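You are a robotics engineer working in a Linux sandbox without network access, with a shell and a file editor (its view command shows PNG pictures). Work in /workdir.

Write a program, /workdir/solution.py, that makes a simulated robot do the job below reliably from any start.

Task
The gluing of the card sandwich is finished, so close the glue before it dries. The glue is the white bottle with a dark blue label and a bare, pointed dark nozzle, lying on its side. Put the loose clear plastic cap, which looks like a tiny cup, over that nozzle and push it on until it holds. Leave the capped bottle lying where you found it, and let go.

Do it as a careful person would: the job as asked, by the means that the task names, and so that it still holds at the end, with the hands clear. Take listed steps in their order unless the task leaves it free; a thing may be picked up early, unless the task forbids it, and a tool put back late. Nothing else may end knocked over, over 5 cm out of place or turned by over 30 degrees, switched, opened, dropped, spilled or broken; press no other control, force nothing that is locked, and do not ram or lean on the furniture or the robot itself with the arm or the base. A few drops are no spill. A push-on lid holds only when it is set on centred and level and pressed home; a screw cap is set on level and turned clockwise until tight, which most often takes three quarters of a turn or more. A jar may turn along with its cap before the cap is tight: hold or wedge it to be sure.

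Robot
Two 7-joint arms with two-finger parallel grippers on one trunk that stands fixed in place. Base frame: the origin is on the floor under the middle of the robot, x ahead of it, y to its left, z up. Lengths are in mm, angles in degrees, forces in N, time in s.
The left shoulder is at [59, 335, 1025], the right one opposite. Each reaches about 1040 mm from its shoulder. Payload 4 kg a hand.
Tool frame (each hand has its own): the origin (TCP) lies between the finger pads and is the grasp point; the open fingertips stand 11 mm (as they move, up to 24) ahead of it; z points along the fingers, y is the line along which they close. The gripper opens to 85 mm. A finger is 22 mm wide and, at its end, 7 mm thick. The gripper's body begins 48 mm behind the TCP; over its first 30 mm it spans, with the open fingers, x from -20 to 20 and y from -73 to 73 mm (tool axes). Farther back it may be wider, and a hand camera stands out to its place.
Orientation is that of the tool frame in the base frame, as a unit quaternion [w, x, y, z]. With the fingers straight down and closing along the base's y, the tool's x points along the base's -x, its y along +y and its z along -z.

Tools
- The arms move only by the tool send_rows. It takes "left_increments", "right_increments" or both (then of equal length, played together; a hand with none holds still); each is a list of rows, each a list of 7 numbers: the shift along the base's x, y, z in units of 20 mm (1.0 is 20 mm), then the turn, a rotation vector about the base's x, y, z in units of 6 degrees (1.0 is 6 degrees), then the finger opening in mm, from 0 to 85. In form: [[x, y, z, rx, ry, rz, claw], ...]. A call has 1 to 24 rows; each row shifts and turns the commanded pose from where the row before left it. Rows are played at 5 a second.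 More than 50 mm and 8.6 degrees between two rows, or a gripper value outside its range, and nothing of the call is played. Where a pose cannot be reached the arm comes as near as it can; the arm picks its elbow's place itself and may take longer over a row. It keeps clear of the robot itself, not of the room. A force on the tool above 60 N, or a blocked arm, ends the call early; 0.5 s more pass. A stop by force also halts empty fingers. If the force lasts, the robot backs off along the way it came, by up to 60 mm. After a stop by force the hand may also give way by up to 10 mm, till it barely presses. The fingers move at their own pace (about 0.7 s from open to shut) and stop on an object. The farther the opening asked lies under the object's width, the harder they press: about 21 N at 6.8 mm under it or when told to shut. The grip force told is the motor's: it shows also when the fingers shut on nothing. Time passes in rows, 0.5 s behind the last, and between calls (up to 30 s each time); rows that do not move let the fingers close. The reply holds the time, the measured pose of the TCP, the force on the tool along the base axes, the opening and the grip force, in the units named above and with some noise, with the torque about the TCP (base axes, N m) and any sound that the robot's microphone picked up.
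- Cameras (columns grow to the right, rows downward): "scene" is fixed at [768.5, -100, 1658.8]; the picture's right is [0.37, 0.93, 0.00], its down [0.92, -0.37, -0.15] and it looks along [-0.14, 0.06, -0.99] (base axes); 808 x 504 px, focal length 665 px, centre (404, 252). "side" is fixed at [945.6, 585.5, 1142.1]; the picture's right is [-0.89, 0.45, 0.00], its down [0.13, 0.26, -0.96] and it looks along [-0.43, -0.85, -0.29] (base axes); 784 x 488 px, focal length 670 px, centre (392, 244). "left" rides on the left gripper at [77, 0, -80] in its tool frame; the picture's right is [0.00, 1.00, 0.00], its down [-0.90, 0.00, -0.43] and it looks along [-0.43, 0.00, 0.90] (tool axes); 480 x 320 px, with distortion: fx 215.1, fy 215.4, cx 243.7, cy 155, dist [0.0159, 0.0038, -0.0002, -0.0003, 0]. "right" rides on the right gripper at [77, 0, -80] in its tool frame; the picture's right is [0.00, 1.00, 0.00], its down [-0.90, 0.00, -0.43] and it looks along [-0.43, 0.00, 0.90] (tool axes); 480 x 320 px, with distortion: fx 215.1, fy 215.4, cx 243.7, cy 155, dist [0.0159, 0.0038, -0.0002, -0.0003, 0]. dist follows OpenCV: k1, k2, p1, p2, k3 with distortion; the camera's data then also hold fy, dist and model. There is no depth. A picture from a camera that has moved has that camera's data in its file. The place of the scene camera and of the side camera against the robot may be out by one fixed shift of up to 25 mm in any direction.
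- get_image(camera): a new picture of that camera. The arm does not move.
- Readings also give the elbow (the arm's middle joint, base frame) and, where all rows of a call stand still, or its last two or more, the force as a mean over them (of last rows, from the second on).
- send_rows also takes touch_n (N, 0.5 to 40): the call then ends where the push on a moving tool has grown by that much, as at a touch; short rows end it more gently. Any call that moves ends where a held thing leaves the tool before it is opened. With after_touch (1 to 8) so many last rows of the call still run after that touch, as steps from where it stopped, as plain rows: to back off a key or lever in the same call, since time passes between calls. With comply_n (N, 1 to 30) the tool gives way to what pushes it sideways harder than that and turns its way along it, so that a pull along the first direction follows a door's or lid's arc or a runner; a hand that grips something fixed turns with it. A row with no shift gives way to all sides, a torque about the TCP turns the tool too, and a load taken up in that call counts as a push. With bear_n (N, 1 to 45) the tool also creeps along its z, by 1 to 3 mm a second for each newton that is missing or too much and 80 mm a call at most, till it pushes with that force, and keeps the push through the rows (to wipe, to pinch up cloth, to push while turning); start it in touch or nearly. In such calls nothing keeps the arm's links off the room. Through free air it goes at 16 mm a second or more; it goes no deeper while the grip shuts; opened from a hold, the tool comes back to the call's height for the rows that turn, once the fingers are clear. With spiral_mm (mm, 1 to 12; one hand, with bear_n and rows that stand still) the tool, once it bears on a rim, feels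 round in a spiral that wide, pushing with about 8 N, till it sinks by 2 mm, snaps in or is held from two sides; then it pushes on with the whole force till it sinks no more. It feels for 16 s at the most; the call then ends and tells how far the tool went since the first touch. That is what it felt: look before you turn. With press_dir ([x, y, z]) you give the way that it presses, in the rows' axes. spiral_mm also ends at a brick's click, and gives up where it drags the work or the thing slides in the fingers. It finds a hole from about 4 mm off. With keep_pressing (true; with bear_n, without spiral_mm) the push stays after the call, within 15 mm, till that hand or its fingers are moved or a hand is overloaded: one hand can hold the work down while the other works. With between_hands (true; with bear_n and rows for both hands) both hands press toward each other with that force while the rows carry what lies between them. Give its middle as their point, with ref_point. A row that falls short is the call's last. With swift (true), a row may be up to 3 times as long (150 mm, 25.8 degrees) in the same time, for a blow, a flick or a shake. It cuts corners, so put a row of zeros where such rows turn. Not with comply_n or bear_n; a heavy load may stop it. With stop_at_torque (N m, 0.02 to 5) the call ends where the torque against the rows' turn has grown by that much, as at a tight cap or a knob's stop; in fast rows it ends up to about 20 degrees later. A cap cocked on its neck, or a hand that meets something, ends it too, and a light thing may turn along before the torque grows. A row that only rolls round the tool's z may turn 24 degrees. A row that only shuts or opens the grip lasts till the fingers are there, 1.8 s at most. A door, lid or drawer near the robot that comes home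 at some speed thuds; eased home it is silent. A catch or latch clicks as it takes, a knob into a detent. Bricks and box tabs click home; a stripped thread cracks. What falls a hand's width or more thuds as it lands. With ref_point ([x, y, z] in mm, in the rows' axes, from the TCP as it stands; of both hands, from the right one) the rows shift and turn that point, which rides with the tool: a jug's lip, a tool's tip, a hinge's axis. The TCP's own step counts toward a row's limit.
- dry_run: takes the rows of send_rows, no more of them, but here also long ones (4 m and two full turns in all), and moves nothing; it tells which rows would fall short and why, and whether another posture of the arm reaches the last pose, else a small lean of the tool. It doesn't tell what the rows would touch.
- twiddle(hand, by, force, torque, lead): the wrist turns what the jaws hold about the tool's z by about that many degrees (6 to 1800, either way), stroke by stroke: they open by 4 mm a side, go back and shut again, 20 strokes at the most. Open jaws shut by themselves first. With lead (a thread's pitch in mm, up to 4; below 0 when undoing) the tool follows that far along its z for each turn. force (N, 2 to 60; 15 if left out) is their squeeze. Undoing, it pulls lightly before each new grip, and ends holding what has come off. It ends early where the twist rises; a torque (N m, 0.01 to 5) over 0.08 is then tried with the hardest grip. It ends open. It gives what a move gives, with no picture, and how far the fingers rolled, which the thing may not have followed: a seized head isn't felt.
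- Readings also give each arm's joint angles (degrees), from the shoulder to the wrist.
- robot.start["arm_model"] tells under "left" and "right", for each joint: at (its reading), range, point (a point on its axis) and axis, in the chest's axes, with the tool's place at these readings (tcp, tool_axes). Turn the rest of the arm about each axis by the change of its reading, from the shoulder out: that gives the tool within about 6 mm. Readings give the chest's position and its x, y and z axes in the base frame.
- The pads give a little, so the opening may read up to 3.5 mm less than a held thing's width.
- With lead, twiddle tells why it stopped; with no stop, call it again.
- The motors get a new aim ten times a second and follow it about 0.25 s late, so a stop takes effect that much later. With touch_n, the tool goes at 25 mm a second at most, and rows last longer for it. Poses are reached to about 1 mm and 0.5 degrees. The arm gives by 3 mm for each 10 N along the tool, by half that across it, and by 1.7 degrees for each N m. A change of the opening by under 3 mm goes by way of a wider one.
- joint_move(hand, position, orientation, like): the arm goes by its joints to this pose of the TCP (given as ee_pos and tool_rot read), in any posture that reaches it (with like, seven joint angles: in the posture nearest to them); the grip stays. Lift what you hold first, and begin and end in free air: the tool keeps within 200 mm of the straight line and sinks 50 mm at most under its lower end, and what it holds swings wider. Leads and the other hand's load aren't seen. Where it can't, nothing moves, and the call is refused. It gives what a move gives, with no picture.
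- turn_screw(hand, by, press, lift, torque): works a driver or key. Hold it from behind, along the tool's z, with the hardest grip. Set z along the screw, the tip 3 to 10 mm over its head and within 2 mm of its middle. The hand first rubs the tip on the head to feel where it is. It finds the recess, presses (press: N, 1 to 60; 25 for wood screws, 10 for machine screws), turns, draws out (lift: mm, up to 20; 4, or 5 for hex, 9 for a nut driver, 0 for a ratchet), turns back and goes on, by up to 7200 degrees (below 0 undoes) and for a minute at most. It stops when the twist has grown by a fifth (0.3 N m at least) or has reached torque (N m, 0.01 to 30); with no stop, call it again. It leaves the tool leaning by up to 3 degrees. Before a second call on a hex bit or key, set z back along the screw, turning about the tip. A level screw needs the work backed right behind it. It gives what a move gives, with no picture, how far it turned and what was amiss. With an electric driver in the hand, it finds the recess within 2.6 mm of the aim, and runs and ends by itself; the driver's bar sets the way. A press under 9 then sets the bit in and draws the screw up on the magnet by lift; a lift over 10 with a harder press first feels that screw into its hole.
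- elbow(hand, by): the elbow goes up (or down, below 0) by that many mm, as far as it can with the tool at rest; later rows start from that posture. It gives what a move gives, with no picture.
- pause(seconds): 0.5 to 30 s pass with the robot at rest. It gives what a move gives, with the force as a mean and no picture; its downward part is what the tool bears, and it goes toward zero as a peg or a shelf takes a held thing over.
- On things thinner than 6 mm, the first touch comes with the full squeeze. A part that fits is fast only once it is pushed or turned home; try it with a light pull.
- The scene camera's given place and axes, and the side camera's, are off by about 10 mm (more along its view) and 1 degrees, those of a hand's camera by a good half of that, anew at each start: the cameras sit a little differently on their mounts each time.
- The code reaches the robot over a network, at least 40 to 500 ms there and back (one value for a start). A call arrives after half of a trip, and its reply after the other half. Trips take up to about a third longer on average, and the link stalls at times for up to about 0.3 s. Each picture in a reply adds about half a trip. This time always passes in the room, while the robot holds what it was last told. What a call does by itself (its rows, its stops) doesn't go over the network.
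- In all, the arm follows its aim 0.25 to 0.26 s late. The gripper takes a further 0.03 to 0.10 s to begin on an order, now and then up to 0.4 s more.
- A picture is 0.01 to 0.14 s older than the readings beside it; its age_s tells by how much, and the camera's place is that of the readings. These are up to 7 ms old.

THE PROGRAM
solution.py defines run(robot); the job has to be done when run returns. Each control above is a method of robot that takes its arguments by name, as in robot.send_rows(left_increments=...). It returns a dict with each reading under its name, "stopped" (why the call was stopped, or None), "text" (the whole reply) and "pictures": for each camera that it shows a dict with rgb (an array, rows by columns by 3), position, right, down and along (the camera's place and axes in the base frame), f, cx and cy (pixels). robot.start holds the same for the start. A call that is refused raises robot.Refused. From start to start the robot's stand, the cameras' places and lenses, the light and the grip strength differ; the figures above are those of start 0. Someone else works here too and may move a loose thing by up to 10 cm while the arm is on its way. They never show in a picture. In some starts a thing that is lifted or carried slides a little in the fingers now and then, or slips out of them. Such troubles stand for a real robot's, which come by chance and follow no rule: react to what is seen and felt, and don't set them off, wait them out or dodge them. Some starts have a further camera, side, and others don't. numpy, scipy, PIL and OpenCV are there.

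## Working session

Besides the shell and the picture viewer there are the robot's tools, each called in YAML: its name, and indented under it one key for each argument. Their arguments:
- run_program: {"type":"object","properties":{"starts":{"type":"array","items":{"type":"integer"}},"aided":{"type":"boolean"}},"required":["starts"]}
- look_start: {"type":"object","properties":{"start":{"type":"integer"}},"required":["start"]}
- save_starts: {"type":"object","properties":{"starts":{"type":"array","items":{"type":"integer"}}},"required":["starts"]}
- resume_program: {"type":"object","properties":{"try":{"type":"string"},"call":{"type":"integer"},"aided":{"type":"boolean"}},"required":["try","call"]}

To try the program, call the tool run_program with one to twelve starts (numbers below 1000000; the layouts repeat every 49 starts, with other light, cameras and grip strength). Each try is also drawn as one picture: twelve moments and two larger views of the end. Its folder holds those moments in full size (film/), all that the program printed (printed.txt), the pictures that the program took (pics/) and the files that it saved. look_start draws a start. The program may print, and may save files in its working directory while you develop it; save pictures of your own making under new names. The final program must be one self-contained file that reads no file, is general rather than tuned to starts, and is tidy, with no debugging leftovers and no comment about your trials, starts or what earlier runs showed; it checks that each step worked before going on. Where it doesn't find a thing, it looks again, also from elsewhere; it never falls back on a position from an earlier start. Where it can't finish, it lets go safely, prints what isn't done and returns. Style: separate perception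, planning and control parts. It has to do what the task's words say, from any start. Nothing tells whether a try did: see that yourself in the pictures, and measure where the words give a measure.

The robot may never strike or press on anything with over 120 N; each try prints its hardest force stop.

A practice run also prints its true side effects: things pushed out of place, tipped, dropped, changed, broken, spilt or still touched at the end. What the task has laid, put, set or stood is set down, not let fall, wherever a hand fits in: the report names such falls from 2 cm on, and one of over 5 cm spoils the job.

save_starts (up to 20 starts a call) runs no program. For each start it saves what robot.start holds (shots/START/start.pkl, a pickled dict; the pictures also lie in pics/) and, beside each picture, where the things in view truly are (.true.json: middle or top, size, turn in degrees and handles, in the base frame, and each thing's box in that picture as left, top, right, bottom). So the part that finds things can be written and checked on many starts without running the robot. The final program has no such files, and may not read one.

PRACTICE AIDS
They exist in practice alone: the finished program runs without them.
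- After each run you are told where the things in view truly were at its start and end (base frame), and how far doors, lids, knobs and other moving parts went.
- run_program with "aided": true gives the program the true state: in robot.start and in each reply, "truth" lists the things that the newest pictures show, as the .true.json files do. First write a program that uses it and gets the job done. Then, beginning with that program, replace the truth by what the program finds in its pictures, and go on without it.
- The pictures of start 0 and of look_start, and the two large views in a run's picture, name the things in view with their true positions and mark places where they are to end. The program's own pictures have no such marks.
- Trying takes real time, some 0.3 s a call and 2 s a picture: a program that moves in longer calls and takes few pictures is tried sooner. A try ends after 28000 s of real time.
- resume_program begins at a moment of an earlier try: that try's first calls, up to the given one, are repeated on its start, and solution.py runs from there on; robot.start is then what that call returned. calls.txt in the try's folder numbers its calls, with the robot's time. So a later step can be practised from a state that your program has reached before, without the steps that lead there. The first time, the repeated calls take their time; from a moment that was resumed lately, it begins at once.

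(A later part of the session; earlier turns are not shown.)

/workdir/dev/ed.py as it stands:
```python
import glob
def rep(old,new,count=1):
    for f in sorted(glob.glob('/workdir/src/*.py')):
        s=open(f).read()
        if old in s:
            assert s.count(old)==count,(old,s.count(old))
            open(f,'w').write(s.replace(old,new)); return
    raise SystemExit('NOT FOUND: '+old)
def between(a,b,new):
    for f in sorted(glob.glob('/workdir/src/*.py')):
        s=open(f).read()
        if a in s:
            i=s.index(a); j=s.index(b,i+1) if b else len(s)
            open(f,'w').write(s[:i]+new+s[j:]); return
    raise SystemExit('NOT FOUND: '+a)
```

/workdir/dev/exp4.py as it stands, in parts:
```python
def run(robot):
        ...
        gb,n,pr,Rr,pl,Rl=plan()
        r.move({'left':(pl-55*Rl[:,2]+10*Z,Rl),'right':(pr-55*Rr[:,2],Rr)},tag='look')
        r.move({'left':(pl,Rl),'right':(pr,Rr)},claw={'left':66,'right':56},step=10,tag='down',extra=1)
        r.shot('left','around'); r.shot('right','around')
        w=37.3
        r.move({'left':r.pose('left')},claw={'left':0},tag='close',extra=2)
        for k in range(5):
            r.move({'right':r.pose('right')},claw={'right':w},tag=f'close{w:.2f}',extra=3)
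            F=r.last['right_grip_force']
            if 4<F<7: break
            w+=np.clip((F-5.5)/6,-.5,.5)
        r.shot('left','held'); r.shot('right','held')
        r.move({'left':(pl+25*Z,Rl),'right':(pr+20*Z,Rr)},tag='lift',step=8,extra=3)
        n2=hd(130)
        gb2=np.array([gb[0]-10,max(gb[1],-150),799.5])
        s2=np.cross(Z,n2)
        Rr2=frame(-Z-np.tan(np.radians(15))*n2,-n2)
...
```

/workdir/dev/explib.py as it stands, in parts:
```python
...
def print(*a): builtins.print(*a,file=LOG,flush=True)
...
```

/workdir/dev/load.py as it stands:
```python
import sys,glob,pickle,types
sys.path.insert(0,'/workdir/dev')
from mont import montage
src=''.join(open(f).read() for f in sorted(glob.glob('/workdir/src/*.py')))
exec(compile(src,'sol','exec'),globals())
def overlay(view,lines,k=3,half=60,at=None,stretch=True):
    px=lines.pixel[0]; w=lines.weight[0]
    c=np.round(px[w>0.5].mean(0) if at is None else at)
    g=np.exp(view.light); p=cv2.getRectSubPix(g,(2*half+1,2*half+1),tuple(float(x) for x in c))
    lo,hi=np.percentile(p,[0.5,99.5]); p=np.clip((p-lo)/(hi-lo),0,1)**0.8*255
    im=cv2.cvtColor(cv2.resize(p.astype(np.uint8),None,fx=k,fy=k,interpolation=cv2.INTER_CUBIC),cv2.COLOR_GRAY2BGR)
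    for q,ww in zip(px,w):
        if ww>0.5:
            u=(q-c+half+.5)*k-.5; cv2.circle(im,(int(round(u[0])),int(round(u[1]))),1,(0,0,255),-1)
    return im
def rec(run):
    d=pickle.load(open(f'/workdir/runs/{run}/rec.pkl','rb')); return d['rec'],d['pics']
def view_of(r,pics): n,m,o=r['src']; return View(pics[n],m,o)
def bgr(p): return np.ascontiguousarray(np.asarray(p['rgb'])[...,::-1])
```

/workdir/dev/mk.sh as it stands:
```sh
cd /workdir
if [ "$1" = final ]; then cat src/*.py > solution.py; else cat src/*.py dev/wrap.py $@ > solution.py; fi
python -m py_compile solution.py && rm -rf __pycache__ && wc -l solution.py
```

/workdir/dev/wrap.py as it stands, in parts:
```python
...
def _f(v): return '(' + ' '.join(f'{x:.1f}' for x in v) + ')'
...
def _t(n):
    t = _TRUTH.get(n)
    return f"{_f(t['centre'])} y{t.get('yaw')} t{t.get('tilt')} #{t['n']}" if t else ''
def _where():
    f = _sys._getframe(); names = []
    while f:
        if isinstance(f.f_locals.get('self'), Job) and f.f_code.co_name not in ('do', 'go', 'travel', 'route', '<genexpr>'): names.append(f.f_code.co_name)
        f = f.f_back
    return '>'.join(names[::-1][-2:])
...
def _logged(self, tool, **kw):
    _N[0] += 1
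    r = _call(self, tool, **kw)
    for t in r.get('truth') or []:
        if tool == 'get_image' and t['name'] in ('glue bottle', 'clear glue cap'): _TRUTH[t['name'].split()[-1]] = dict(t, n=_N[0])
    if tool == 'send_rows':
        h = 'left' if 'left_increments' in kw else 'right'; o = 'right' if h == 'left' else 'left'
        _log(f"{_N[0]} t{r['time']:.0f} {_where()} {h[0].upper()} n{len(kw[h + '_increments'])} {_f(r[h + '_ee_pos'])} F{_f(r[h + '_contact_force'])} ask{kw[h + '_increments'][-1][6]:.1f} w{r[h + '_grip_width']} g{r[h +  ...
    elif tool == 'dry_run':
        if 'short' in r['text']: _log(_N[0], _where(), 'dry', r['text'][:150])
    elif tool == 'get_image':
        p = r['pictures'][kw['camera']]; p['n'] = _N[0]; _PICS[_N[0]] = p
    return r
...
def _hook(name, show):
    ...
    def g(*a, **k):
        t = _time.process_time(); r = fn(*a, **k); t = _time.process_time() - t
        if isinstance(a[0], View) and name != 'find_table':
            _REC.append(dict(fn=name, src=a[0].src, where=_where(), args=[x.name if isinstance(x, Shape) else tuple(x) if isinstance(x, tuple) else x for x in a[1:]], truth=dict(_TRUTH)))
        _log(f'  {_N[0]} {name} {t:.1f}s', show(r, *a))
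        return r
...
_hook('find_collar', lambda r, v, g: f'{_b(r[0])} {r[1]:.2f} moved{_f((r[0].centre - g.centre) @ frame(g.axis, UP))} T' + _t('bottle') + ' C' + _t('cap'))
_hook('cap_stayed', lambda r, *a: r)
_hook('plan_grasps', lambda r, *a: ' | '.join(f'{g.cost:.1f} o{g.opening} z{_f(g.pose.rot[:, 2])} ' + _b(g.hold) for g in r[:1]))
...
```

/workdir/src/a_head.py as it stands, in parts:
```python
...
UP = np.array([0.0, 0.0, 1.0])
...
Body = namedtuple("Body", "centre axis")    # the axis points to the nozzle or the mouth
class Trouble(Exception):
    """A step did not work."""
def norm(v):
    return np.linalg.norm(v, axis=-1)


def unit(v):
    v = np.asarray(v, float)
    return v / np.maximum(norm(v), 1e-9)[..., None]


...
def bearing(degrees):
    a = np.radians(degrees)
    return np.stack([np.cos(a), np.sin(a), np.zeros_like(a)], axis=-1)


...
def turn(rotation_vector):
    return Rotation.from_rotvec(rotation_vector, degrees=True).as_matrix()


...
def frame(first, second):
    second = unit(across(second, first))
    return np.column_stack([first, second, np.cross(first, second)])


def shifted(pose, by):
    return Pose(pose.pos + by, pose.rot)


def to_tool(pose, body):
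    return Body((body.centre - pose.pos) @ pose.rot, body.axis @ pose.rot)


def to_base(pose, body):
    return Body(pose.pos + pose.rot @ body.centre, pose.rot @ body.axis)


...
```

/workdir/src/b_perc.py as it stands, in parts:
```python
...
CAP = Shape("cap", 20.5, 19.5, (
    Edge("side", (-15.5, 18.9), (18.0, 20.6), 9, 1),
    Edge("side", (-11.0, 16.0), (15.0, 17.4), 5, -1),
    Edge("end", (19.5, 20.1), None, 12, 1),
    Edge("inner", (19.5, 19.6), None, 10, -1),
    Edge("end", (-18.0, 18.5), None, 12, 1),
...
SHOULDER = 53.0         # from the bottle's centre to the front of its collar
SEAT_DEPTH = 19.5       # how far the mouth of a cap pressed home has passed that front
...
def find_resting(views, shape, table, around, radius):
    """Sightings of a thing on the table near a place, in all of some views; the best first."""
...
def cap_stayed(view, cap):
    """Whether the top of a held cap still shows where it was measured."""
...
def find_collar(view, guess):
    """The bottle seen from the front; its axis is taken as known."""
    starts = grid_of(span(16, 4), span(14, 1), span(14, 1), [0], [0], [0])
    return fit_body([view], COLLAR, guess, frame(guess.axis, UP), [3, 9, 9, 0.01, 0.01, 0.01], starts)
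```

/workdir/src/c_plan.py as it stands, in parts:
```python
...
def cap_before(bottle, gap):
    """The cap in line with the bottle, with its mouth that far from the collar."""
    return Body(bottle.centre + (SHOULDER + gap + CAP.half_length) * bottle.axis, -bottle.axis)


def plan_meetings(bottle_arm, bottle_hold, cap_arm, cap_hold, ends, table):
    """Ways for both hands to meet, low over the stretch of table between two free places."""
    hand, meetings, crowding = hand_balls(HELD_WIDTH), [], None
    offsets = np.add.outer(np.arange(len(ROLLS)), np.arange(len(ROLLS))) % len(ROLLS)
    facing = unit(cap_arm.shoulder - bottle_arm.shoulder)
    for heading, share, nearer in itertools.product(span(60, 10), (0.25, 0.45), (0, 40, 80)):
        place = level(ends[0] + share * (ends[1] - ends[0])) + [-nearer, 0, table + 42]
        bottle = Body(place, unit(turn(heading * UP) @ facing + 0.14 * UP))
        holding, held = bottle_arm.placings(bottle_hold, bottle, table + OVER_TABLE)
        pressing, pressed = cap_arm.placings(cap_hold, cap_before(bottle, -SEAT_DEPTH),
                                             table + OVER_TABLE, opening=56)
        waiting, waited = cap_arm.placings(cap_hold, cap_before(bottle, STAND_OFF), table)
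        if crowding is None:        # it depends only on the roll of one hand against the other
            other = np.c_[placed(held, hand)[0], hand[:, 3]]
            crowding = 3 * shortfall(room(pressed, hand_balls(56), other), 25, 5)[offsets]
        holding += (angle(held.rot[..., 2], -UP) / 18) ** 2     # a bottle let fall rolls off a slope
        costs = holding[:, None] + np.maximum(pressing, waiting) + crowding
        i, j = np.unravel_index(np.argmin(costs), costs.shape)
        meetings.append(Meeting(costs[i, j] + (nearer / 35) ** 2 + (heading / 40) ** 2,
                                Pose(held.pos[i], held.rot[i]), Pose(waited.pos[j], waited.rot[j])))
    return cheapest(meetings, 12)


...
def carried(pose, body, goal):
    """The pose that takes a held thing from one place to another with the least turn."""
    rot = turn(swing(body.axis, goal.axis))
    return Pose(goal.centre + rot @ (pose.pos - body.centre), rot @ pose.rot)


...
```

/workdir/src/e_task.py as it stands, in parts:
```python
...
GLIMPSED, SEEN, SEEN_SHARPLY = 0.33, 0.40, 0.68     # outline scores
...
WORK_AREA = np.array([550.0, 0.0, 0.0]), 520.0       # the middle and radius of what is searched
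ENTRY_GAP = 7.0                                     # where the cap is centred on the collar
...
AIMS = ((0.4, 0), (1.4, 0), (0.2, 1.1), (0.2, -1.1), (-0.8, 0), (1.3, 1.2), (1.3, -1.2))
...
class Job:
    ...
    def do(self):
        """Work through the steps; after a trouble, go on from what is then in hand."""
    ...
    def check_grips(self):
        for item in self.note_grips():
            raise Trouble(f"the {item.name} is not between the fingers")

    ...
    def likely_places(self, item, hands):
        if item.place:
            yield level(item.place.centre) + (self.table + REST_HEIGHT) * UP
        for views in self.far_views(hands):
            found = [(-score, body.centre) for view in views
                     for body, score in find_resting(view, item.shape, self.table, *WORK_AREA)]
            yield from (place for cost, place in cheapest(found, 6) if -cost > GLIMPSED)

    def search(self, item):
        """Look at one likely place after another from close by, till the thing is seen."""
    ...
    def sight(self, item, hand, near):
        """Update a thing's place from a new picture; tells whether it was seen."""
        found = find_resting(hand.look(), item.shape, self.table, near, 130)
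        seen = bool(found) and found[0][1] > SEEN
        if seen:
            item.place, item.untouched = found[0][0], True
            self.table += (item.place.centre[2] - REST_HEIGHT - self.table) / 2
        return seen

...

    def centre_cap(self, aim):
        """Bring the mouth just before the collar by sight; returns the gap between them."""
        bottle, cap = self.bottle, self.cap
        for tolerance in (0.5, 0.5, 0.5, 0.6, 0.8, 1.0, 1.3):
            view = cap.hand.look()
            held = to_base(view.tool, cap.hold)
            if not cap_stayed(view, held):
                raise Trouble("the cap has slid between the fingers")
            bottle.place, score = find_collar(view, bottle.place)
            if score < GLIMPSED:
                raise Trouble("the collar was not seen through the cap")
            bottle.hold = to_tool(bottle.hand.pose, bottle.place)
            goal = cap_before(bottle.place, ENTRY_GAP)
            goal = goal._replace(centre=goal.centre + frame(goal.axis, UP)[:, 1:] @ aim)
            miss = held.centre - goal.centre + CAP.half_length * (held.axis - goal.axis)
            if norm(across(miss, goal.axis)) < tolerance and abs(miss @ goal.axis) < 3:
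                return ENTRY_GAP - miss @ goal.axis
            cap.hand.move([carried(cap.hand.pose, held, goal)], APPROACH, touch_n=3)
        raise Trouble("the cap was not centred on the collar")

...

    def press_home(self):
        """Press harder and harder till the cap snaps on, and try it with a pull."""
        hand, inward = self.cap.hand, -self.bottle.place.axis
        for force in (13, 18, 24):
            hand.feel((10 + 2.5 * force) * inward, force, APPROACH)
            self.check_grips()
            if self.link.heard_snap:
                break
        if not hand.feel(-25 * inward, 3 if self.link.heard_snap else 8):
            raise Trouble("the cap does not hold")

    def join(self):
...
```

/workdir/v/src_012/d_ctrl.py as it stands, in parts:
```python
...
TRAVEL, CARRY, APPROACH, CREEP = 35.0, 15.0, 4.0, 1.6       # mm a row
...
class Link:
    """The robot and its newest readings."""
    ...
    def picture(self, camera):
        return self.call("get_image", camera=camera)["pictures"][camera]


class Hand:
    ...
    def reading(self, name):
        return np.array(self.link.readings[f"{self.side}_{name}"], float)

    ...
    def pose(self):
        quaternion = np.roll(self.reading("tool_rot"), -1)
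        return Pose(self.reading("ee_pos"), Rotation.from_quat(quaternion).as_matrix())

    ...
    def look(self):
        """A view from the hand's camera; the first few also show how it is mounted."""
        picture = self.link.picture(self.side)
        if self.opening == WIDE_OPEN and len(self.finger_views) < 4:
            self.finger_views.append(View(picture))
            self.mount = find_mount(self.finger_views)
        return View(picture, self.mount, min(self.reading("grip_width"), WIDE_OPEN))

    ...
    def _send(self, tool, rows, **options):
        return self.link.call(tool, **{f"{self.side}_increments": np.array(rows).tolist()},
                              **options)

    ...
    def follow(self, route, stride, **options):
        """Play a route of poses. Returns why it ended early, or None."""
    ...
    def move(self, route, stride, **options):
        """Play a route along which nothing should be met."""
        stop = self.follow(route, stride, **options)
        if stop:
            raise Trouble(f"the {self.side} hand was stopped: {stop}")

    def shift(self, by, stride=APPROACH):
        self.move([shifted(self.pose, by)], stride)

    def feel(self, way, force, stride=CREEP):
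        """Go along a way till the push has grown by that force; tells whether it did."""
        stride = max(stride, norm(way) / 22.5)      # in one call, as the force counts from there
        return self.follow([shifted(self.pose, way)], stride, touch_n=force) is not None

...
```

```bash
cd /workdir && cat > dev/x_rub.py <<'EOF'


def run(robot):
    link = Link(robot); link.robot = robot
    class H(Hand):
        def __init__(s, link, side): s.link, s.side, s.opening = link, side, 32.0
    hand = H(link, 'left')
    axis = unit(bearing(89.0) + np.tan(np.radians(8)) * UP); ax = frame(-axis, UP); start = hand.pose
    def show(tag, r=None):
        link.picture('left')
        print(tag, _f((hand.pose.pos - start.pos) @ ax), 'F', _f(hand.reading('contact_force') @ ax), 'og', link.readings['right_grip_force'], 'B', _f((np.array(_TRUTH['bottle']['centre']) - start.pos) @ ax), 'd', round(float(norm(np.subtract(_TRUTH['bottle']['centre'], _TRUTH['cap']['centre']))), 1), r and r['stopped'] or '', f"t{link.readings['time']:.1f}")
        return norm(np.subtract(_TRUTH['bottle']['centre'], _TRUTH['cap']['centre']))
    for off in OFFS:
        hand.move([shifted(start, ax @ [0, *off])], APPROACH)
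        hand.feel(-32 * axis, 2.5)
        d = show(f'feel {off}')
        for radius in (0.8, 1.6, 2.4):
            if d < 66: break
            pts = [[0, 0, 0]] + [[0, radius * np.cos(a), radius * np.sin(a)] for a in np.radians(np.arange(0, 361, 45))] + [[0, 0, 0]]
            rows = [np.r_[ax @ s / 20, 0, 0, 0, 32] for s in np.diff(pts, axis=0)]
            r = hand._send('send_rows', rows, bear_n=BEAR, press_dir=(-axis).tolist())
            d = show(f'   rub {radius}', r)
            if radius == 0.8 and off == OFFS[0]: print(r['text'][:400])
        hand.shift(axis * ((start.pos - hand.pose.pos) @ axis))
OFFS = [(0, 0), (1.5, 0), (0, 1.5), (-1.5, 0), (0, -1.5), (0, 0)]
BEAR = 1.5
EOF
sh dev/mk.sh dev/x_rub.py
```

```text
1436 solution.py
```

resume_program:
  try: "014_start0"
  call: 56
  aided: true

```text
start 0: the program ran to its end; ended at 188 s after 48 calls; force stops 0; side effects: glue bottle/cap tipped; glue bottle was pushed out of place; glue bottle is still touched; glue bottle/cap is still touched; picture: runs/016_start0/film.png
truly, at the start (base frame, mm): glue bottle middle [791.0, -213.0, 779.0], turned 155.0 degrees; clear glue cap middle [820.0, 100.0, 779.0], turned -90.0 degrees
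truly, at the end (base frame, mm): glue bottle middle [800.0, -145.0, 802.0], turned -5.0 degrees; clear glue cap middle [798.0, -63.0, 813.0], turned -6.0 degrees; printed box card middle [993.0, -270.0, 762.0], turned -108.0 degrees; paper triangle middle [1053.0, -134.0, 762.0], its own corners [[1045.0, -130.0, 762.0], [1049.0, -147.0, 762.0], [1049.0, -147.0, 762.0], [1064.0, -125.0, 762.0]], 100% lying open; inner tile bottom flap middle [1052.0, 9.0, 763.0], turned to 12.1 degrees (shut 180.0, open 0.0); dyed paper strip middle [1089.0, -206.0, 765.0], its own corners [[1056.0, -226.0, 767.0], [1066.0, -241.0, 769.0], [1123.0, -185.0, 762.0], [1123.0, -185.0, 762.0]], 100% lying open; bread tile middle [1088.0, 8.0, 762.0], turned -91.0 degrees; grey craft mat middle [1100.0, -50.0, 761.0], turned -90.0 degrees; inner tile left flap middle [1089.0, 43.0, 763.0], turned to 16.1 degrees (shut 180.0, open 0.0); dyed paper strip middle [1109.0, -179.0, 763.0], its own corners [[1056.0, -196.0, 762.0], [1062.0, -208.0, 763.0], [1161.0, -165.0, 764.0], [1157.0, -149.0, 763.0]], 100% lying open; wide paper strip middle [1118.0, -198.0, 762.0], its own corners [[1036.0, -169.0, 762.0], [1031.0, -200.0, 762.0], [1203.0, -226.0, 762.0], [1202.0, -196.0, 762.0]], 100% lying open; dyed paper strip middle [1123.0, -184.0, 763.0], its own corners [[1140.0, -151.0, 762.0], [1092.0, -207.0, 765.0], [1104.0, -219.0, 765.0], [1154.0, -160.0, 762.0]], 100% lying open; inner tile top flap middle [1124.0, 8.0, 765.0], turned to 34.1 degrees (shut 180.0, open 0.0); dyed paper strip middle [1146.0, -180.0, 762.0], its own corners [[1167.0, -139.0, 762.0], [1111.0, -211.0, 762.0], [1126.0, -222.0, 762.0], [1180.0, -148.0, 762.0]], 100% lying open; red painted card middle [1127.0, -283.0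, 770.0], turned -4.0 degrees; narrow paper strip middle [1154.0, -151.0, 762.0], its own corners [[1147.0, -115.0, 762.0], [1152.0, -195.0, 763.0], [1161.0, -183.0, 763.0], [1156.0, -114.0, 762.0]], 100% lying open
truly, parts that move: inner tile bottom flap turns from 180 (shut) to 0 (open) degrees: 12.1 at the start, 12.1 to 12.1 on the way, 12.1 at the end; inner tile left flap turns from 180 (shut) to 0 (open) degrees: 16.1 at the start, 16.1 to 16.1 on the way, 16.1 at the end; inner tile top flap turns from 180 (shut) to 0 (open) degrees: 34.1 at the start, 34.1 to 34.1 on the way, 34.1 at the end
feel (0, 0) (23.8 0.1 -0.8) F (0.2 -1.7 1.2) og 6.2 B (92.4 -5.7 -6.7) d 56.6  t110.8
feel (1.5, 0) (11.9 1.3 0.3) F (-0.8 0.4 0.6) og 5.7 B (95.5 -6.3 -6.7) d 72.0  t117.4
   rub 0.8 (11.9 2.0 -0.1) F (-1.3 -0.8 -0.7) og 6.4 B (95.4 -5.3 -6.7) d 71.0  t120.7
   rub 1.6 (12.0 2.6 -0.3) F (-0.9 -0.5 0.5) og 6.2 B (95.5 -6.3 -6.7) d 71.2  t123.9
   rub 2.4 (14.3 1.7 0.0) F (0.5 -0.2 -1.1) og 6.1 B (95.4 -5.3 -6.7) d 68.9  t127.2
feel (0, 1.5) (13.1 0.4 0.4) F (-0.5 0.4 -1.1) og 5.8 B (96.3 -5.1 -7.8) d 71.7  t133.7
   rub 0.8 (13.2 0.9 0.6) F (-2.2 -0.0 0.0) og 6.3 B (97.3 -5.0 -7.8) d 71.9  t136.9
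   rub 1.6 (13.5 1.1 0.1) F (-2.3 -0.8 -0.7) og 6.2 B (97.3 -5.0 -7.8) d 71.9  t140.2
   rub 2.4 (14.9 0.9 0.3) F (0.8 0.6 -2.0) og 6.0 B (96.5 -6.1 -6.8) d 69.9  t143.4
feel (-1.5, 0) (15.2 -0.6 -1.1) F (-0.6 -0.2 -0.3) og 6.1 B (98.5 -5.9 -7.8) d 70.7  t150.1
   rub 0.8 (15.4 -0.2 -0.8) F (-0.7 -0.2 0.2) og 6.0 B (98.3 -4.9 -7.8) d 70.6  t153.3
   rub 1.6 (15.4 -0.3 -0.1) F (-2.3 -0.2 -0.1) og 6.2 B (98.3 -4.9 -7.8) d 71.6  t156.6
   rub 2.4 (16.5 0.6 0.0) F (-0.4 1.0 -1.1) og 5.7 B (97.5 -6.0 -6.8) d 68.9  t159.8
feel (0, -1.5) (31.0 0.2 -2.4) F (-1.0 0.2 0.1) og 5.9 B (99.4 -5.7 -8.8) d 56.7  t168.6
feel (0, 0) (12.2 0.4 -0.3) F (0.5 0.3 0.7) og 5.8 B (101.4 -5.4 -8.8) d 71.9  t175.7
   rub 0.8 (12.5 0.7 -0.2) F (-2.0 -0.4 0.1) og 6.1 B (102.4 -5.3 -8.9) d 71.9  t178.9
time: 178.9
left_ee_pos: [792.9, -57.7, 820.5]
left_tool_rot: [0.471, 0.743, 0.476, -0.002]
left_contact_force: [-0.1, 2.0, -0.1]
left_torque: [0.08, 0.03, 0.09]
left_grip_width: 38.9
left_grip_force: 18.9
left_joint angles: [-8.7, 84.5, -69.8, 64.3, 63.5, 18.8, -108.4]
left_elbow: [472.8, 404.2, 1071.8]
right_ee_pos: [796.1, -161.8, 812.8]
right_tool_rot: [0.093, -0.68, 0.721, -0.095]
right_conta
   rub 1.6 (12.3 0.9 -0.1) F (-0.3 1.1 0.0) og 5.8 B (102.4 -5.3 -8.9) d 72.9  t182.2
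   rub 2.4 (12.4 1.1 -0.7) F (-2.0 0.1 -1.5) og 6.4 B (102.4 -5.3 -7.9) d 72.8  t185.5
```

```bash
cd /workdir && export OMP_NUM_THREADS=1 && python dev/t_rim.py runs/011_* runs/012_* runs/014_* > v/rim.txt 2>&1; python - <<'EOF'
import re,numpy as np
from scipy.optimize import minimize
from scipy.stats import norm as N
D=[]
for l in open('/workdir/v/rim.txt'):
    m=re.search(r'(ok |RIM) miss \((.*?)\) true \((.*?)\) moved \((.*?)\)',l)
    if m:
        f=lambda s:np.array(re.findall(r'-?\d+\.\d',s),float)
        D.append([m[1]=='ok ',*(f(m[2])+f(m[4]))[1:],*(f(m[3])-f(m[2]))[1:],*f(m[4])[1:]])
D=np.array(D); ok=D[:,0]>0
print(len(D),ok.sum(),'ok mean',D[ok,1:3].mean(0),D[ok,1:3].std(0),'true-vis',D[:,3:5].mean(0),D[:,3:5].std(0),'moved',D[~ok,5:].mean(0),D[~ok,5:].std(0))
def nll(p):
    z=(p[2]-np.linalg.norm(D[:,1:3]-p[:2],axis=1))/abs(p[3]); return -np.sum(N.logcdf(np.where(ok,z,-z)))
print(minimize(nll,[0,0,0.8,0.3],method='Nelder-Mead').x)
EOF
```

```text
48 22 ok mean [ 3.18181818e-02 -5.04646829e-18] [0.38303378 0.46122367] true-vis [ 0.18541667 -0.16458333] [0.6062142  0.54638569] moved [-0.05384615 -0.41153846] [0.59693497 0.47582069]
[0.11500383 0.23711708 0.81260578 0.31769708]
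```

```bash
cd /workdir && cp -r src v/src_016 && PYTHONPATH=dev python - <<'EOF'
from ed import *
between('    def centre_cap(self, aim):','    def press_home(self):','''    def sight_collar(self):
        """Measure the bottle's place by looking through the cap."""
        bottle, cap = self.bottle, self.cap
        view = cap.hand.look()
        if not cap_stayed(view, to_base(view.tool, cap.hold)):
            raise Trouble("the cap has slid between the fingers")
        bottle.place, score = find_collar(view, bottle.place)
        if score < GLIMPSED:
            raise Trouble("the collar was not seen through the cap")
        bottle.hold = to_tool(bottle.hand.pose, bottle.place)

    def cap_route(self, places):
        """The poses of the cap's hand that take the cap through some places."""
        pose = self.cap.hand.pose
        return [carried(pose, to_base(pose, self.cap.hold), place) for place in places]

    def slide_on(self):
        """Slide the cap over the collar to its seat; where its rim catches, aim anew."""
        bottle, cap = self.bottle, self.cap
        self.sight_collar()
        for aim in AIMS:
            cap.hand.move(self.cap_route([cap_before(bottle.place, ENTRY_GAP)]), APPROACH, touch_n=3)
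            self.sight_collar()
            entry = self.cap_route(plan_entry(bottle.place, aim))
            touched = (cap.hand.follow(entry, CREEP, touch_n=2.5)
                       or cap.hand.feel(-10 * bottle.place.axis, 2.5))
            self.check_grips()
            if not touched:
                raise Trouble("the cap did not come to its seat")
            if gap_between(bottle.place, cap.place) < -SEAT_DEPTH / 2:
                return
        raise Trouble("the cap's rim kept catching on the collar")

''')
rep('''def plan_meetings(''','''def gap_between(bottle, cap):
    return (cap.centre - cap_before(bottle, 0).centre) @ bottle.axis


def plan_entry(bottle, aim, tilt=0.0, over=0.0):
    """The places of the cap on its way onto the collar."""
    axes, places = frame(-bottle.axis, UP), []
    for gap, share in ((5, 1), (-1.5, 1), (-6, 0), (-SEAT_DEPTH - 5, 0)):
        axis = turn(-share * tilt * axes[:, 2]) @ axes[:, 0]
        mouth = bottle.centre + axes @ [-SHOULDER - gap, aim[0] + share * over, aim[1]]
        places.append(Body(mouth - CAP.half_length * axis, axis))
    return places


def plan_meetings(''')
rep('''for body, score in find_resting(view, item.shape, self.table, *WORK_AREA)]''','''for body, score in find_resting([view], item.shape, self.table, *WORK_AREA)]''')
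rep('''find_resting(hand.look(), item.shape''','''find_resting([hand.look()], item.shape''')
s=open('dev/wrap.py').read()
s=s.replace('''        if isinstance(a[0], View) and name != 'find_table':
            _REC.append(dict(fn=name, src=a[0].src, where=_where(), args=[x.name if isinstance(x, Shape) else tuple(x) if isinstance(x, tuple) else x for x in a[1:]], truth=dict(_TRUTH)))''','''        vs = a[0] if isinstance(a[0], list) else [a[0]]
        if vs and isinstance(vs[0], View) and name not in ('find_table', 'find_mount'):
            _REC.append(dict(fn=name, src=vs[0].src, srcs=[v.src for v in vs], where=_where(), args=[x.name if isinstance(x, Shape) else x.src if isinstance(x, View) else tuple(x) if isinstance(x, tuple) else x for x in a[1:]], truth=dict(_TRUTH)))''')
s=s.replace("_hook('cap_stayed'","_hook('find_changes', lambda r, *a: ' '.join(f'{_f(b.centre[:2])}{s:.1f}' for b, s in sorted(r, key=lambda x: -x[1])[:4]) + ' T' + _t('cap'))\n_hook('cap_stayed'")
open('dev/wrap.py','w').write(s)
EOF
cat > dev/x_tilt.py <<'EOF'


def _slide(self):
    bottle, cap = self.bottle, self.cap
    self.sight_collar(); out = []
    try:
        for tilt, over in STYLES * 4:
            cap.hand.move(self.cap_route([cap_before(bottle.place, ENTRY_GAP)]), APPROACH)
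            self.sight_collar()
            places = plan_entry(bottle.place, (0, 0), tilt, over)[:-1] + [cap_before(bottle.place, -11)]
            touched = cap.hand.follow(self.cap_route(places), 1.7, touch_n=2.5)
            self.check_grips()
            out.append(f'{tilt}/{over}:' + (f'{gap_between(bottle.place, cap.place):.0f}' if touched else 'ok'))
    except Trouble as t:
        out.append(str(t))
    print(' '.join(sorted(out)))
    raise SystemError
Job.slide_on = _slide
STYLES = [(0, 0), (6, 0.8), (10, 1.2)]
def run(robot):
    try: Job(robot).do()
    except SystemError: pass
EOF
sh dev/mk.sh dev/x_tilt.py
```

```text
1447 solution.py
```

run_program:
  starts: [0,14,15,10]
  aided: true

```text
start 0: the program ran to its end; ended at 246 s after 114 calls; force stops 0; side effects: glue bottle/cap tipped; glue bottle was pushed out of place; glue bottle is still touched; glue bottle/cap is still touched; picture: runs/017_start0/film.png
truly, at the start (base frame, mm): glue bottle middle [791.0, -213.0, 779.0], turned 155.0 degrees; clear glue cap middle [820.0, 100.0, 779.0], turned -90.0 degrees
truly, at the end (base frame, mm): glue bottle middle [800.0, -139.0, 799.0], turned 7.0 degrees; clear glue cap middle [801.0, -17.0, 814.0], turned -5.0 degrees; printed box card middle [993.0, -270.0, 762.0], turned -108.0 degrees; inner tile bottom flap middle [1052.0, 9.0, 763.0], turned to 12.1 degrees (shut 180.0, open 0.0); paper triangle middle [1053.0, -134.0, 762.0], its own corners [[1045.0, -130.0, 762.0], [1049.0, -147.0, 762.0], [1049.0, -147.0, 762.0], [1064.0, -125.0, 762.0]], 100% lying open; bread tile middle [1088.0, 8.0, 762.0], turned -91.0 degrees; dyed paper strip middle [1089.0, -206.0, 765.0], its own corners [[1056.0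, -226.0, 767.0], [1066.0, -241.0, 769.0], [1123.0, -185.0, 762.0], [1123.0, -185.0, 762.0]], 100% lying open; inner tile left flap middle [1089.0, 43.0, 763.0], turned to 16.1 degrees (shut 180.0, open 0.0); grey craft mat middle [1100.0, -50.0, 761.0], turned -90.0 degrees; dyed paper strip middle [1109.0, -179.0, 763.0], its own corners [[1056.0, -196.0, 762.0], [1062.0, -208.0, 763.0], [1161.0, -165.0, 764.0], [1157.0, -149.0, 763.0]], 100% lying open; wide paper strip middle [1118.0, -198.0, 762.0], its own corners [[1036.0, -169.0, 762.0], [1031.0, -200.0, 762.0], [1203.0, -226.0, 762.0], [1202.0, -196.0, 762.0]], 100% lying open; inner tile top flap middle [1124.0, 8.0, 765.0], turned to 34.1 degrees (shut 180.0, open 0.0); dyed paper strip middle [1123.0, -184.0, 763.0], its own corners [[1140.0, -151.0, 762.0], [1092.0, -207.0, 765.0], [1104.0, -219.0, 765.0], [1154.0, -160.0, 762.0]], 100% lying open; dyed paper strip middle [1146.0, -180.0, 762.0], its own corners [[1167.0, -139.0, 762.0], [1111.0, -211.0, 762.0], [1126.0, -222.0, 762.0], [1180.0, -148.0, 762.0]], 100% lying open; red painted card middle [1127.0, -283.0, 770.0], turned -4.0 degrees; narrow paper strip middle [1154.0, -151.0, 762.0], its own corners [[1147.0, -115.0, 762.0], [1152.0, -195.0, 763.0], [1161.0, -183.0, 763.0], [1156.0, -114.0, 762.0]], 100% lying open
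truly, parts that move: inner tile bottom flap turns from 180 (shut) to 0 (open) degrees: 12.1 at the start, 12.1 to 12.1 on the way, 12.1 at the end; inner tile right flap turns from 180 (shut) to 0 (open) degrees: 28.1 at the start, 28.1 to 28.1 on the way, 28.1 at the end; outer tile bottom flap turns from 180 (shut) to 0 (open) degrees: 10.1 at the start, 10.1 to 10.1 on the way, 10.1 at the end; inner tile left flap turns from 180 (shut) to 0 (open) degrees: 16.1 at the start, 16.1 to 16.1 on the way, 16.1 at the end; outer tile right flap turns from 180 (shut) to 0 (open) degrees: 14.1 at the start, 14.1 to 14.1 on the way, 14.1 at the end; outer tile left flap turns from 180 (shut) to 0 (open) degrees: 9.1 at the start, 9.1 to 9.1 on the way, 9.1 at the end; inner tile top flap turns from 180 (shut) to 0 (open) degrees: 34.1 at the start, 34.1 to 34.1 on the way, 34.1 at the end
Trouble: the bottle is not between the fingers.
0/0:-3 0/0:ok 0/0:ok 0/0:ok 10/1.2:-3 10/1.2:-3 10/1.2:ok 10/1.2:ok 6/0.8:-3 6/0.8:ok 6/0.8:ok 6/0.8:ok

start 14: the program ran to its end; ended at 182 s after 102 calls; force stops 0; side effects: glue bottle/cap tipped; glue bottle was pushed out of place; glue bottle is still touched; glue bottle/cap is still touched; picture: runs/017_start14/film.png
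truly, at the start (base frame, mm): glue bottle middle [791.0, -113.0, 779.0], turned 155.0 degrees; clear glue cap middle [820.0, 200.0, 779.0], turned -90.0 degrees
truly, at the end (base frame, mm): glue bottle middle [802.0, -43.0, 797.0], turned 5.0 degrees; clear glue cap middle [785.0, 79.0, 812.0], turned 1.0 degrees; printed box card middle [993.0, -170.0, 762.0], turned -108.0 degrees; paper triangle middle [1053.0, -34.0, 762.0], its own corners [[1045.0, -30.0, 762.0], [1049.0, -47.0, 762.0], [1049.0, -47.0, 762.0], [1064.0, -26.0, 762.0]], 100% lying open; kraft paper offcut middle [1044.0, -176.0, 762.0], its own corners [[1035.0, -167.0, 762.0], [1037.0, -175.0, 762.0], [1052.0, -189.0, 762.0], [1052.0, -171.0, 762.0]], 100% lying open; inner tile bottom flap middle [1052.0, 108.0, 763.0], turned to 12.1 degrees (shut 180.0, open 0.0); pale paper offcut middle [1032.0, -212.0, 760.0], its own corners [[1032.0, -193.0, 760.0], [1023.0, -224.0, 760.0], [1033.0, -229.0, 760.0], [1039.0, -202.0, 760.0]], 100% lying open; kraft paper offcut middle [1040.0, -210.0, 760.0], its own corners [[1034.0, -192.0, 760.0], [1029.0, -225.0, 760.0], [1048.0, -229.0, 760.0], [1051.0, -194.0, 760.0]], 100% lying open; dyed paper strip middle [1089.0, -106.0, 765.0], its own corners [[1056.0, -126.0, 767.0], [1066.0, -141.0, 769.0], [1123.0, -86.0, 762.0], [1123.0, -86.0, 762.0]], 100% lying open; inner tile right flap middle [1088.0, 74.0, 765.0], turned to 28.1 degrees (shut 180.0, open 0.0); bread tile middle [1088.0, 108.0, 762.0], turned -91.0 degrees; dyed paper strip middle [1109.0, -80.0, 763.0], its own corners [[1056.0, -96.0, 762.0], [1062.0, -108.0, 763.0], [1161.0, -65.0, 764.0], [1157.0, -50.0, 763.0]], 100% lying open; inner tile left flap middle [1089.0, 142.0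, 763.0], turned to 16.1 degrees (shut 180.0, open 0.0); wide paper strip middle [1118.0, -98.0, 762.0], its own corners [[1036.0, -69.0, 762.0], [1031.0, -100.0, 762.0], [1203.0, -126.0, 762.0], [1202.0, -96.0, 762.0]], 100% lying open; grey craft mat middle [1100.0, 50.0, 761.0], turned -90.0 degrees; dyed paper strip middle [1123.0, -85.0, 763.0], its own corners [[1140.0, -51.0, 762.0], [1092.0, -108.0, 765.0], [1104.0, -119.0, 765.0], [1154.0, -61.0, 762.0]], 100% lying open
truly, parts that move: inner tile bottom flap turns from 180 (shut) to 0 (open) degrees: 12.1 at the start, 12.1 to 12.1 on the way, 12.1 at the end; inner tile right flap turns from 180 (shut) to 0 (open) degrees: 28.1 at the start, 28.1 to 28.1 on the way, 28.1 at the end; outer tile bottom flap turns from 180 (shut) to 0 (open) degrees: 10.1 at the start, 10.1 to 10.1 on the way, 10.1 at the end; inner tile left flap turns from 180 (shut) to 0 (open) degrees: 16.1 at the start, 16.1 to 16.1 on the way, 16.1 at the end; outer tile right flap turns from 180 (shut) to 0 (open) degrees: 14.1 at the start, 14.1 to 14.1 on the way, 14.1 at the end; inner tile top flap turns from 180 (shut) to 0 (open) degrees: 34.1 at the start, 34.1 to 34.1 on the way, 34.1 at the end; outer tile left flap turns from 180 (shut) to 0 (open) degrees: 9.1 at the start, 9.1 to 9.1 on the way, 9.1 at the end
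0/0:-1 0/0:-2 0/0:-3 0/0:ok 10/1.2:ok 10/1.2:ok 10/1.2:ok 10/1.2:ok 6/0.8:-0 6/0.8:ok 6/0.8:ok 6/0.8:ok

start 15: the program ran to its end; ended at 170 s after 95 calls; force stops 0; side effects: glue bottle/cap tipped; glue bottle was pushed out of place; glue bottle is still touched; glue bottle/cap is still touched; picture: runs/017_start15/film.png
truly, at the start (base frame, mm): glue bottle middle [841.0, -163.0, 779.0], turned 155.0 degrees; clear glue cap middle [870.0, 150.0, 779.0], turned -90.0 degrees
truly, at the end (base frame, mm): glue bottle middle [855.0, -95.0, 797.0], turned 15.0 degrees; clear glue cap middle [815.0, 24.0, 810.0], turned 11.0 degrees; printed box card middle [1043.0, -220.0, 762.0], turned -108.0 degrees; paper triangle middle [1103.0, -84.0, 762.0], its own corners [[1095.0, -80.0, 762.0], [1099.0, -97.0, 762.0], [1099.0, -97.0, 762.0], [1114.0, -76.0, 762.0]], 100% lying open; pale paper offcut middle [1082.0, -262.0, 760.0], its own corners [[1082.0, -243.0, 760.0], [1073.0, -274.0, 760.0], [1083.0, -279.0, 760.0], [1089.0, -252.0, 760.0]], 100% lying open; kraft paper offcut middle [1090.0, -260.0, 760.0], its own corners [[1084.0, -242.0, 760.0], [1079.0, -275.0, 760.0], [1098.0, -279.0, 760.0], [1101.0, -244.0, 760.0]], 100% lying open; dyed paper strip middle [1139.0, -156.0, 765.0], its own corners [[1106.0, -176.0, 767.0], [1116.0, -191.0, 769.0], [1173.0, -136.0, 762.0], [1173.0, -136.0, 762.0]], 100% lying open; inner tile bottom flap middle [1102.0, 58.0, 763.0], turned to 12.1 degrees (shut 180.0, open 0.0); dyed paper strip middle [1159.0, -130.0, 763.0], its own corners [[1106.0, -146.0, 762.0], [1112.0, -158.0, 763.0], [1211.0, -115.0, 764.0], [1207.0, -100.0, 763.0]], 100% lying open; inner tile right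 flap middle [1138.0, 24.0, 765.0], turned to 28.1 degrees (shut 180.0, open 0.0); wide paper strip middle [1168.0, -148.0, 762.0], its own corners [[1086.0, -119.0, 762.0], [1081.0, -150.0, 762.0], [1253.0, -176.0, 762.0], [1252.0, -146.0, 762.0]], 100% lying open; grey craft mat middle [1150.0, 0.0, 761.0], turned -90.0 degrees; dyed paper strip middle [1173.0, -135.0, 763.0], its own corners [[1190.0, -101.0, 762.0], [1142.0, -158.0, 765.0], [1154.0, -169.0, 765.0], [1204.0, -111.0, 762.0]], 100% lying open; bread tile middle [1138.0, 58.0, 762.0], turned -91.0 degrees; inner tile left flap middle [1139.0, 92.0, 763.0], turned to 16.1 degrees (shut 180.0, open 0.0); dyed paper strip middle [1196.0, -130.0, 762.0], its own corners [[1217.0, -89.0, 762.0], [1161.0, -161.0, 762.0], [1176.0, -172.0, 762.0], [1230.0, -98.0, 762.0]], 100% lying open
truly, parts that move: inner tile bottom flap turns from 180 (shut) to 0 (open) degrees: 12.1 at the start, 12.1 to 12.1 on the way, 12.1 at the end; inner tile right flap turns from 180 (shut) to 0 (open) degrees: 28.1 at the start, 28.1 to 28.1 on the way, 28.1 at the end; outer tile bottom flap turns from 180 (shut) to 0 (open) degrees: 10.1 at the start, 10.1 to 10.1 on the way, 10.1 at the end; inner tile left flap turns from 180 (shut) to 0 (open) degrees: 16.1 at the start, 16.1 to 16.1 on the way, 16.1 at the end; outer tile right flap turns from 180 (shut) to 0 (open) degrees: 14.1 at the start, 14.1 to 14.1 on the way, 14.1 at the end; outer tile left flap turns from 180 (shut) to 0 (open) degrees: 9.1 at the start, 9.1 to 9.1 on the way, 9.1 at the end; inner tile top flap turns from 180 (shut) to 0 (open) degrees: 34.1 at the start, 34.1 to 34.1 on the way, 34.1 at the end
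0/0:-0 0/0:-1 0/0:ok 0/0:ok 10/1.2:-2 10/1.2:1 10/1.2:ok 10/1.2:ok 6/0.8:-1 6/0.8:0 6/0.8:ok 6/0.8:ok

start 10: the program ran to its end; ended at 205 s after 90 calls; force stops 0; side effects: glue bottle/cap tipped; glue bottle was pushed out of place; glue bottle is still touched; glue bottle/cap is still touched; picture: runs/017_start10/film.png
truly, at the start (base frame, mm): glue bottle middle [741.0, -163.0, 779.0], turned 155.0 degrees
truly, at the end (base frame, mm): glue bottle middle [807.0, -145.0, 796.0], turned 137.0 degrees; clear glue cap middle [828.0, -11.0, 822.0], turned -19.0 degrees; printed box card middle [943.0, -220.0, 762.0], turned -108.0 degrees; inner tile bottom flap middle [1002.0, 58.0, 763.0], turned to 12.1 degrees (shut 180.0, open 0.0); kraft paper offcut middle [994.0, -226.0, 762.0], its own corners [[985.0, -217.0, 762.0], [987.0, -225.0, 762.0], [1002.0, -239.0, 762.0], [1002.0, -221.0, 762.0]], 100% lying open; paper triangle middle [1003.0, -84.0, 762.0], its own corners [[995.0, -80.0, 762.0], [999.0, -97.0, 762.0], [999.0, -97.0, 762.0], [1014.0, -75.0, 762.0]], 100% lying open; kraft paper offcut middle [990.0, -260.0, 760.0], its own corners [[984.0, -242.0, 760.0], [979.0, -275.0, 760.0], [998.0, -279.0, 760.0], [1001.0, -244.0, 760.0]], 100% lying open; inner tile right flap middle [1038.0, 24.0, 765.0], turned to 28.1 degrees (shut 180.0, open 0.0); bread tile middle [1038.0, 58.0, 762.0], turned -91.0 degrees; grey craft mat middle [1050.0, 0.0, 761.0], turned -90.0 degrees; dyed paper strip middle [1039.0, -156.0, 765.0], its own corners [[1006.0, -176.0, 767.0], [1016.0, -191.0, 769.0], [1073.0, -136.0, 762.0], [1073.0, -136.0, 762.0]], 100% lying open; inner tile left flap middle [1039.0, 92.0, 763.0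], turned to 16.1 degrees (shut 180.0, open 0.0); inner tile top flap middle [1074.0, 58.0, 765.0], turned to 34.1 degrees (shut 180.0, open 0.0); dyed paper strip middle [1059.0, -130.0, 763.0], its own corners [[1006.0, -146.0, 762.0], [1012.0, -158.0, 763.0], [1111.0, -115.0, 764.0], [1107.0, -100.0, 763.0]], 100% lying open; wide paper strip middle [1068.0, -148.0, 762.0], its own corners [[986.0, -119.0, 762.0], [981.0, -150.0, 762.0], [1153.0, -176.0, 762.0], [1152.0, -146.0, 762.0]], 100% lying open; dyed paper strip middle [1073.0, -135.0, 763.0], its own corners [[1090.0, -101.0, 762.0], [1042.0, -158.0, 765.0], [1054.0, -169.0, 765.0], [1104.0, -111.0, 762.0]], 100% lying open
truly, parts that move: inner tile bottom flap turns from 180 (shut) to 0 (open) degrees: 12.1 at the start, 12.1 to 12.1 on the way, 12.1 at the end; inner tile right flap turns from 180 (shut) to 0 (open) degrees: 28.1 at the start, 28.1 to 28.1 on the way, 28.1 at the end; outer tile bottom flap turns from 180 (shut) to 0 (open) degrees: 10.1 at the start, 10.1 to 10.1 on the way, 10.1 at the end; inner tile left flap turns from 180 (shut) to 0 (open) degrees: 16.1 at the start, 16.1 to 16.1 on the way, 16.1 at the end; outer tile right flap turns from 180 (shut) to 0 (open) degrees: 14.1 at the start, 14.1 to 14.1 on the way, 14.1 at the end; outer tile left flap turns from 180 (shut) to 0 (open) degrees: 9.1 at the start, 9.1 to 9.1 on the way, 9.1 at the end; inner tile top flap turns from 180 (shut) to 0 (open) degrees: 34.1 at the start, 34.1 to 34.1 on the way, 34.1 at the end
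0/0:0 0/0:ok 0/0:ok 0/0:ok 10/1.2:-0 10/1.2:1 10/1.2:ok 10/1.2:ok 6/0.8:0 6/0.8:0 6/0.8:ok 6/0.8:ok
```

```bash
cd /workdir && cat dev/x_lay.py dev/t_mat4.py; grep -h "dry" runs/01[2-5]_*/log.txt | sed -E 's/^[0-9]+ //; s/row [0-9]+//; s/by [0-9]+ mm and [0-9]+ deg[a-z]*//' | grep -o -E '^[a-z_>]+|joint [0-9, and]+ at' | paste -s | tr '\t' '\n' | sort | uniq -c | sort -rn | head -20; grep -h "joint 5" runs/015_start1*/log.txt | head -3
```

```text
def _run(robot):
    """Put the cap on and near the mat in several ways and take pictures of it."""
    job = Job(robot); job.survey(); cap = job.cap; hand = cap.hand; arm = hand.arm
    rng = np.random.default_rng(int(_time.time() * 1000) % 99991)
    job.go(job.bottle.hand, [resting_pose(job.bottle.hand.arm)])
    known = [None]
    real = globals()['find_resting']
    def true_body():
        t = _TRUTH['cap']; ax = unit(bearing(t['yaw'] + 90.0)) if 60 < t['tilt'] < 120 else UP * np.sign(t['tilt'] - 90)
        if abs(ax[2]) < .5: ax = unit(ax * np.sign(ax @ known[0]) + 0.05 * UP)
        return Body(np.array(t['centre']), ax)
    globals()['find_resting'] = lambda *a: real(*a) if known[0] is None else [(true_body(), 0.9)]
    table = job.table
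    for k in range(4):
        try:
            place = level((cap.home or cap.place).centre) + [rng.uniform(95, 185), rng.uniform(-200, 60), 781.0]
            goals = [(rng.uniform(0, 12) + 6 * a[0] + 10 * j, Body(place - [25 * j, 0, 0], a)) for a in CAP_LYING for j in range(3)]
            if k in (1, 2) and known[0][2] < .5: goals += [(-25, Body(place, UP))]
            if k == 3: goals += [(-15, Body(place, -UP))]
            holds = [(0.0, Body(13 * TOOL_Z, turn(lean * TOOL_Y) @ TOOL_Z)) for lean in range(0, 360, 15)]
            if not cap.hold:
                job.take(cap, lambda b, o: plan_grasps(arm, holds, b, goals, o))
            job.set_down(cap, goals)
            known[0] = cap.place.axis
            _log('LAID', _b(cap.place))
            views = {}
            for j, pose in enumerate(plan_lookouts(arm)):
                if job.go(hand, [pose]): views[f'far{j}'] = hand.look().src
            c = true_body().centre + level(rng.normal(0, 6, 3)); out = arm.outward(c); side = np.cross(UP, out)
            for j, (back, over, lean, aside) in enumerate(((80, 60, 58, 0), (70, 55, 56, 90), (15, 70, 46, 60), (15, 70, 46, -60), (70, 55, 56, -90), (110, 45, 66, 0), (30, 50, 48, 0))):
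                if job.go(hand, [looking_pose(c + over * UP - back * out + aside * side, out, lean + more) for more in (0, 6, 12)]): views[f'near{j}'] = hand.look().src
            cap.place = true_body(); cap.untouched = True
            _log('LIES', _b(cap.place))
            _REC.append(dict(fn='set', views=views, table=table, centre=cap.place.centre, axis=cap.place.axis))
        except Trouble:
            job.note_grips()
    job.withdraw()
from matset import *
VV=[(V(s,'far0'),V(s,'ref')) for s in S]
R,Pc=rec('014_start16'); r0=[r for r in R if r['fn']=='find_resting']
for n in (49,103):
    r=[r for r in r0 if r['src'][0]==n][0]; VV.append((view_of(r,Pc),view_of(r0[0],Pc))); S.append(dict(table=r0[0]['args'][1],body=Body(np.array(r['truth']['cap']['centre']),UP)))
out=[]
for s,(v,e) in zip(S,VV):
    F=sorted([f for f in find_changes(v,e,s['table']) if norm(level(f.body.centre-WORK_AREA[0]))<WORK_AREA[1]],key=lambda f:-f.score)
    out.append(' '.join(f"{f.score:.1f}"+(f'*{norm(f.body.centre-s["body"].centre):.0f}' if norm(f.body.centre-s['body'].centre)<45 else '') for f in F))
print(' | '.join(out))
    158 join>bring_together
    109 joint 7 at
    103 joint 4 at
    100 joint 5, 7 at
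     51 put_back>set_down
     45 survey>look_from
     35 joint 6, 7 at
      7 take>reach_over
      5 set_down
      4 withdraw
      4 take>search
      3 withdraw>set_down
      1 search
      1 reach_over>search
      1 joint 3, 7 at
181  dry left hand would fall short: row 3, 4 (row 3: joint 5, 7 at its end (1 is at the shoulder); short by 13.0 mm and 1.0 degrees; another posture of the ar
182  dry left hand would fall short: row 3, 4, 5 (row 3: joint 5, 7 at its end (1 is at the shoulder); short by 15.0 mm and 1.0 degrees; another posture of the
186  dry left hand would fall short: row 3, 4 (row 3: joint 5, 7 at its end (1 is at the shoulder); short by 57.0 mm and 7.0 degrees; another posture of the ar
```

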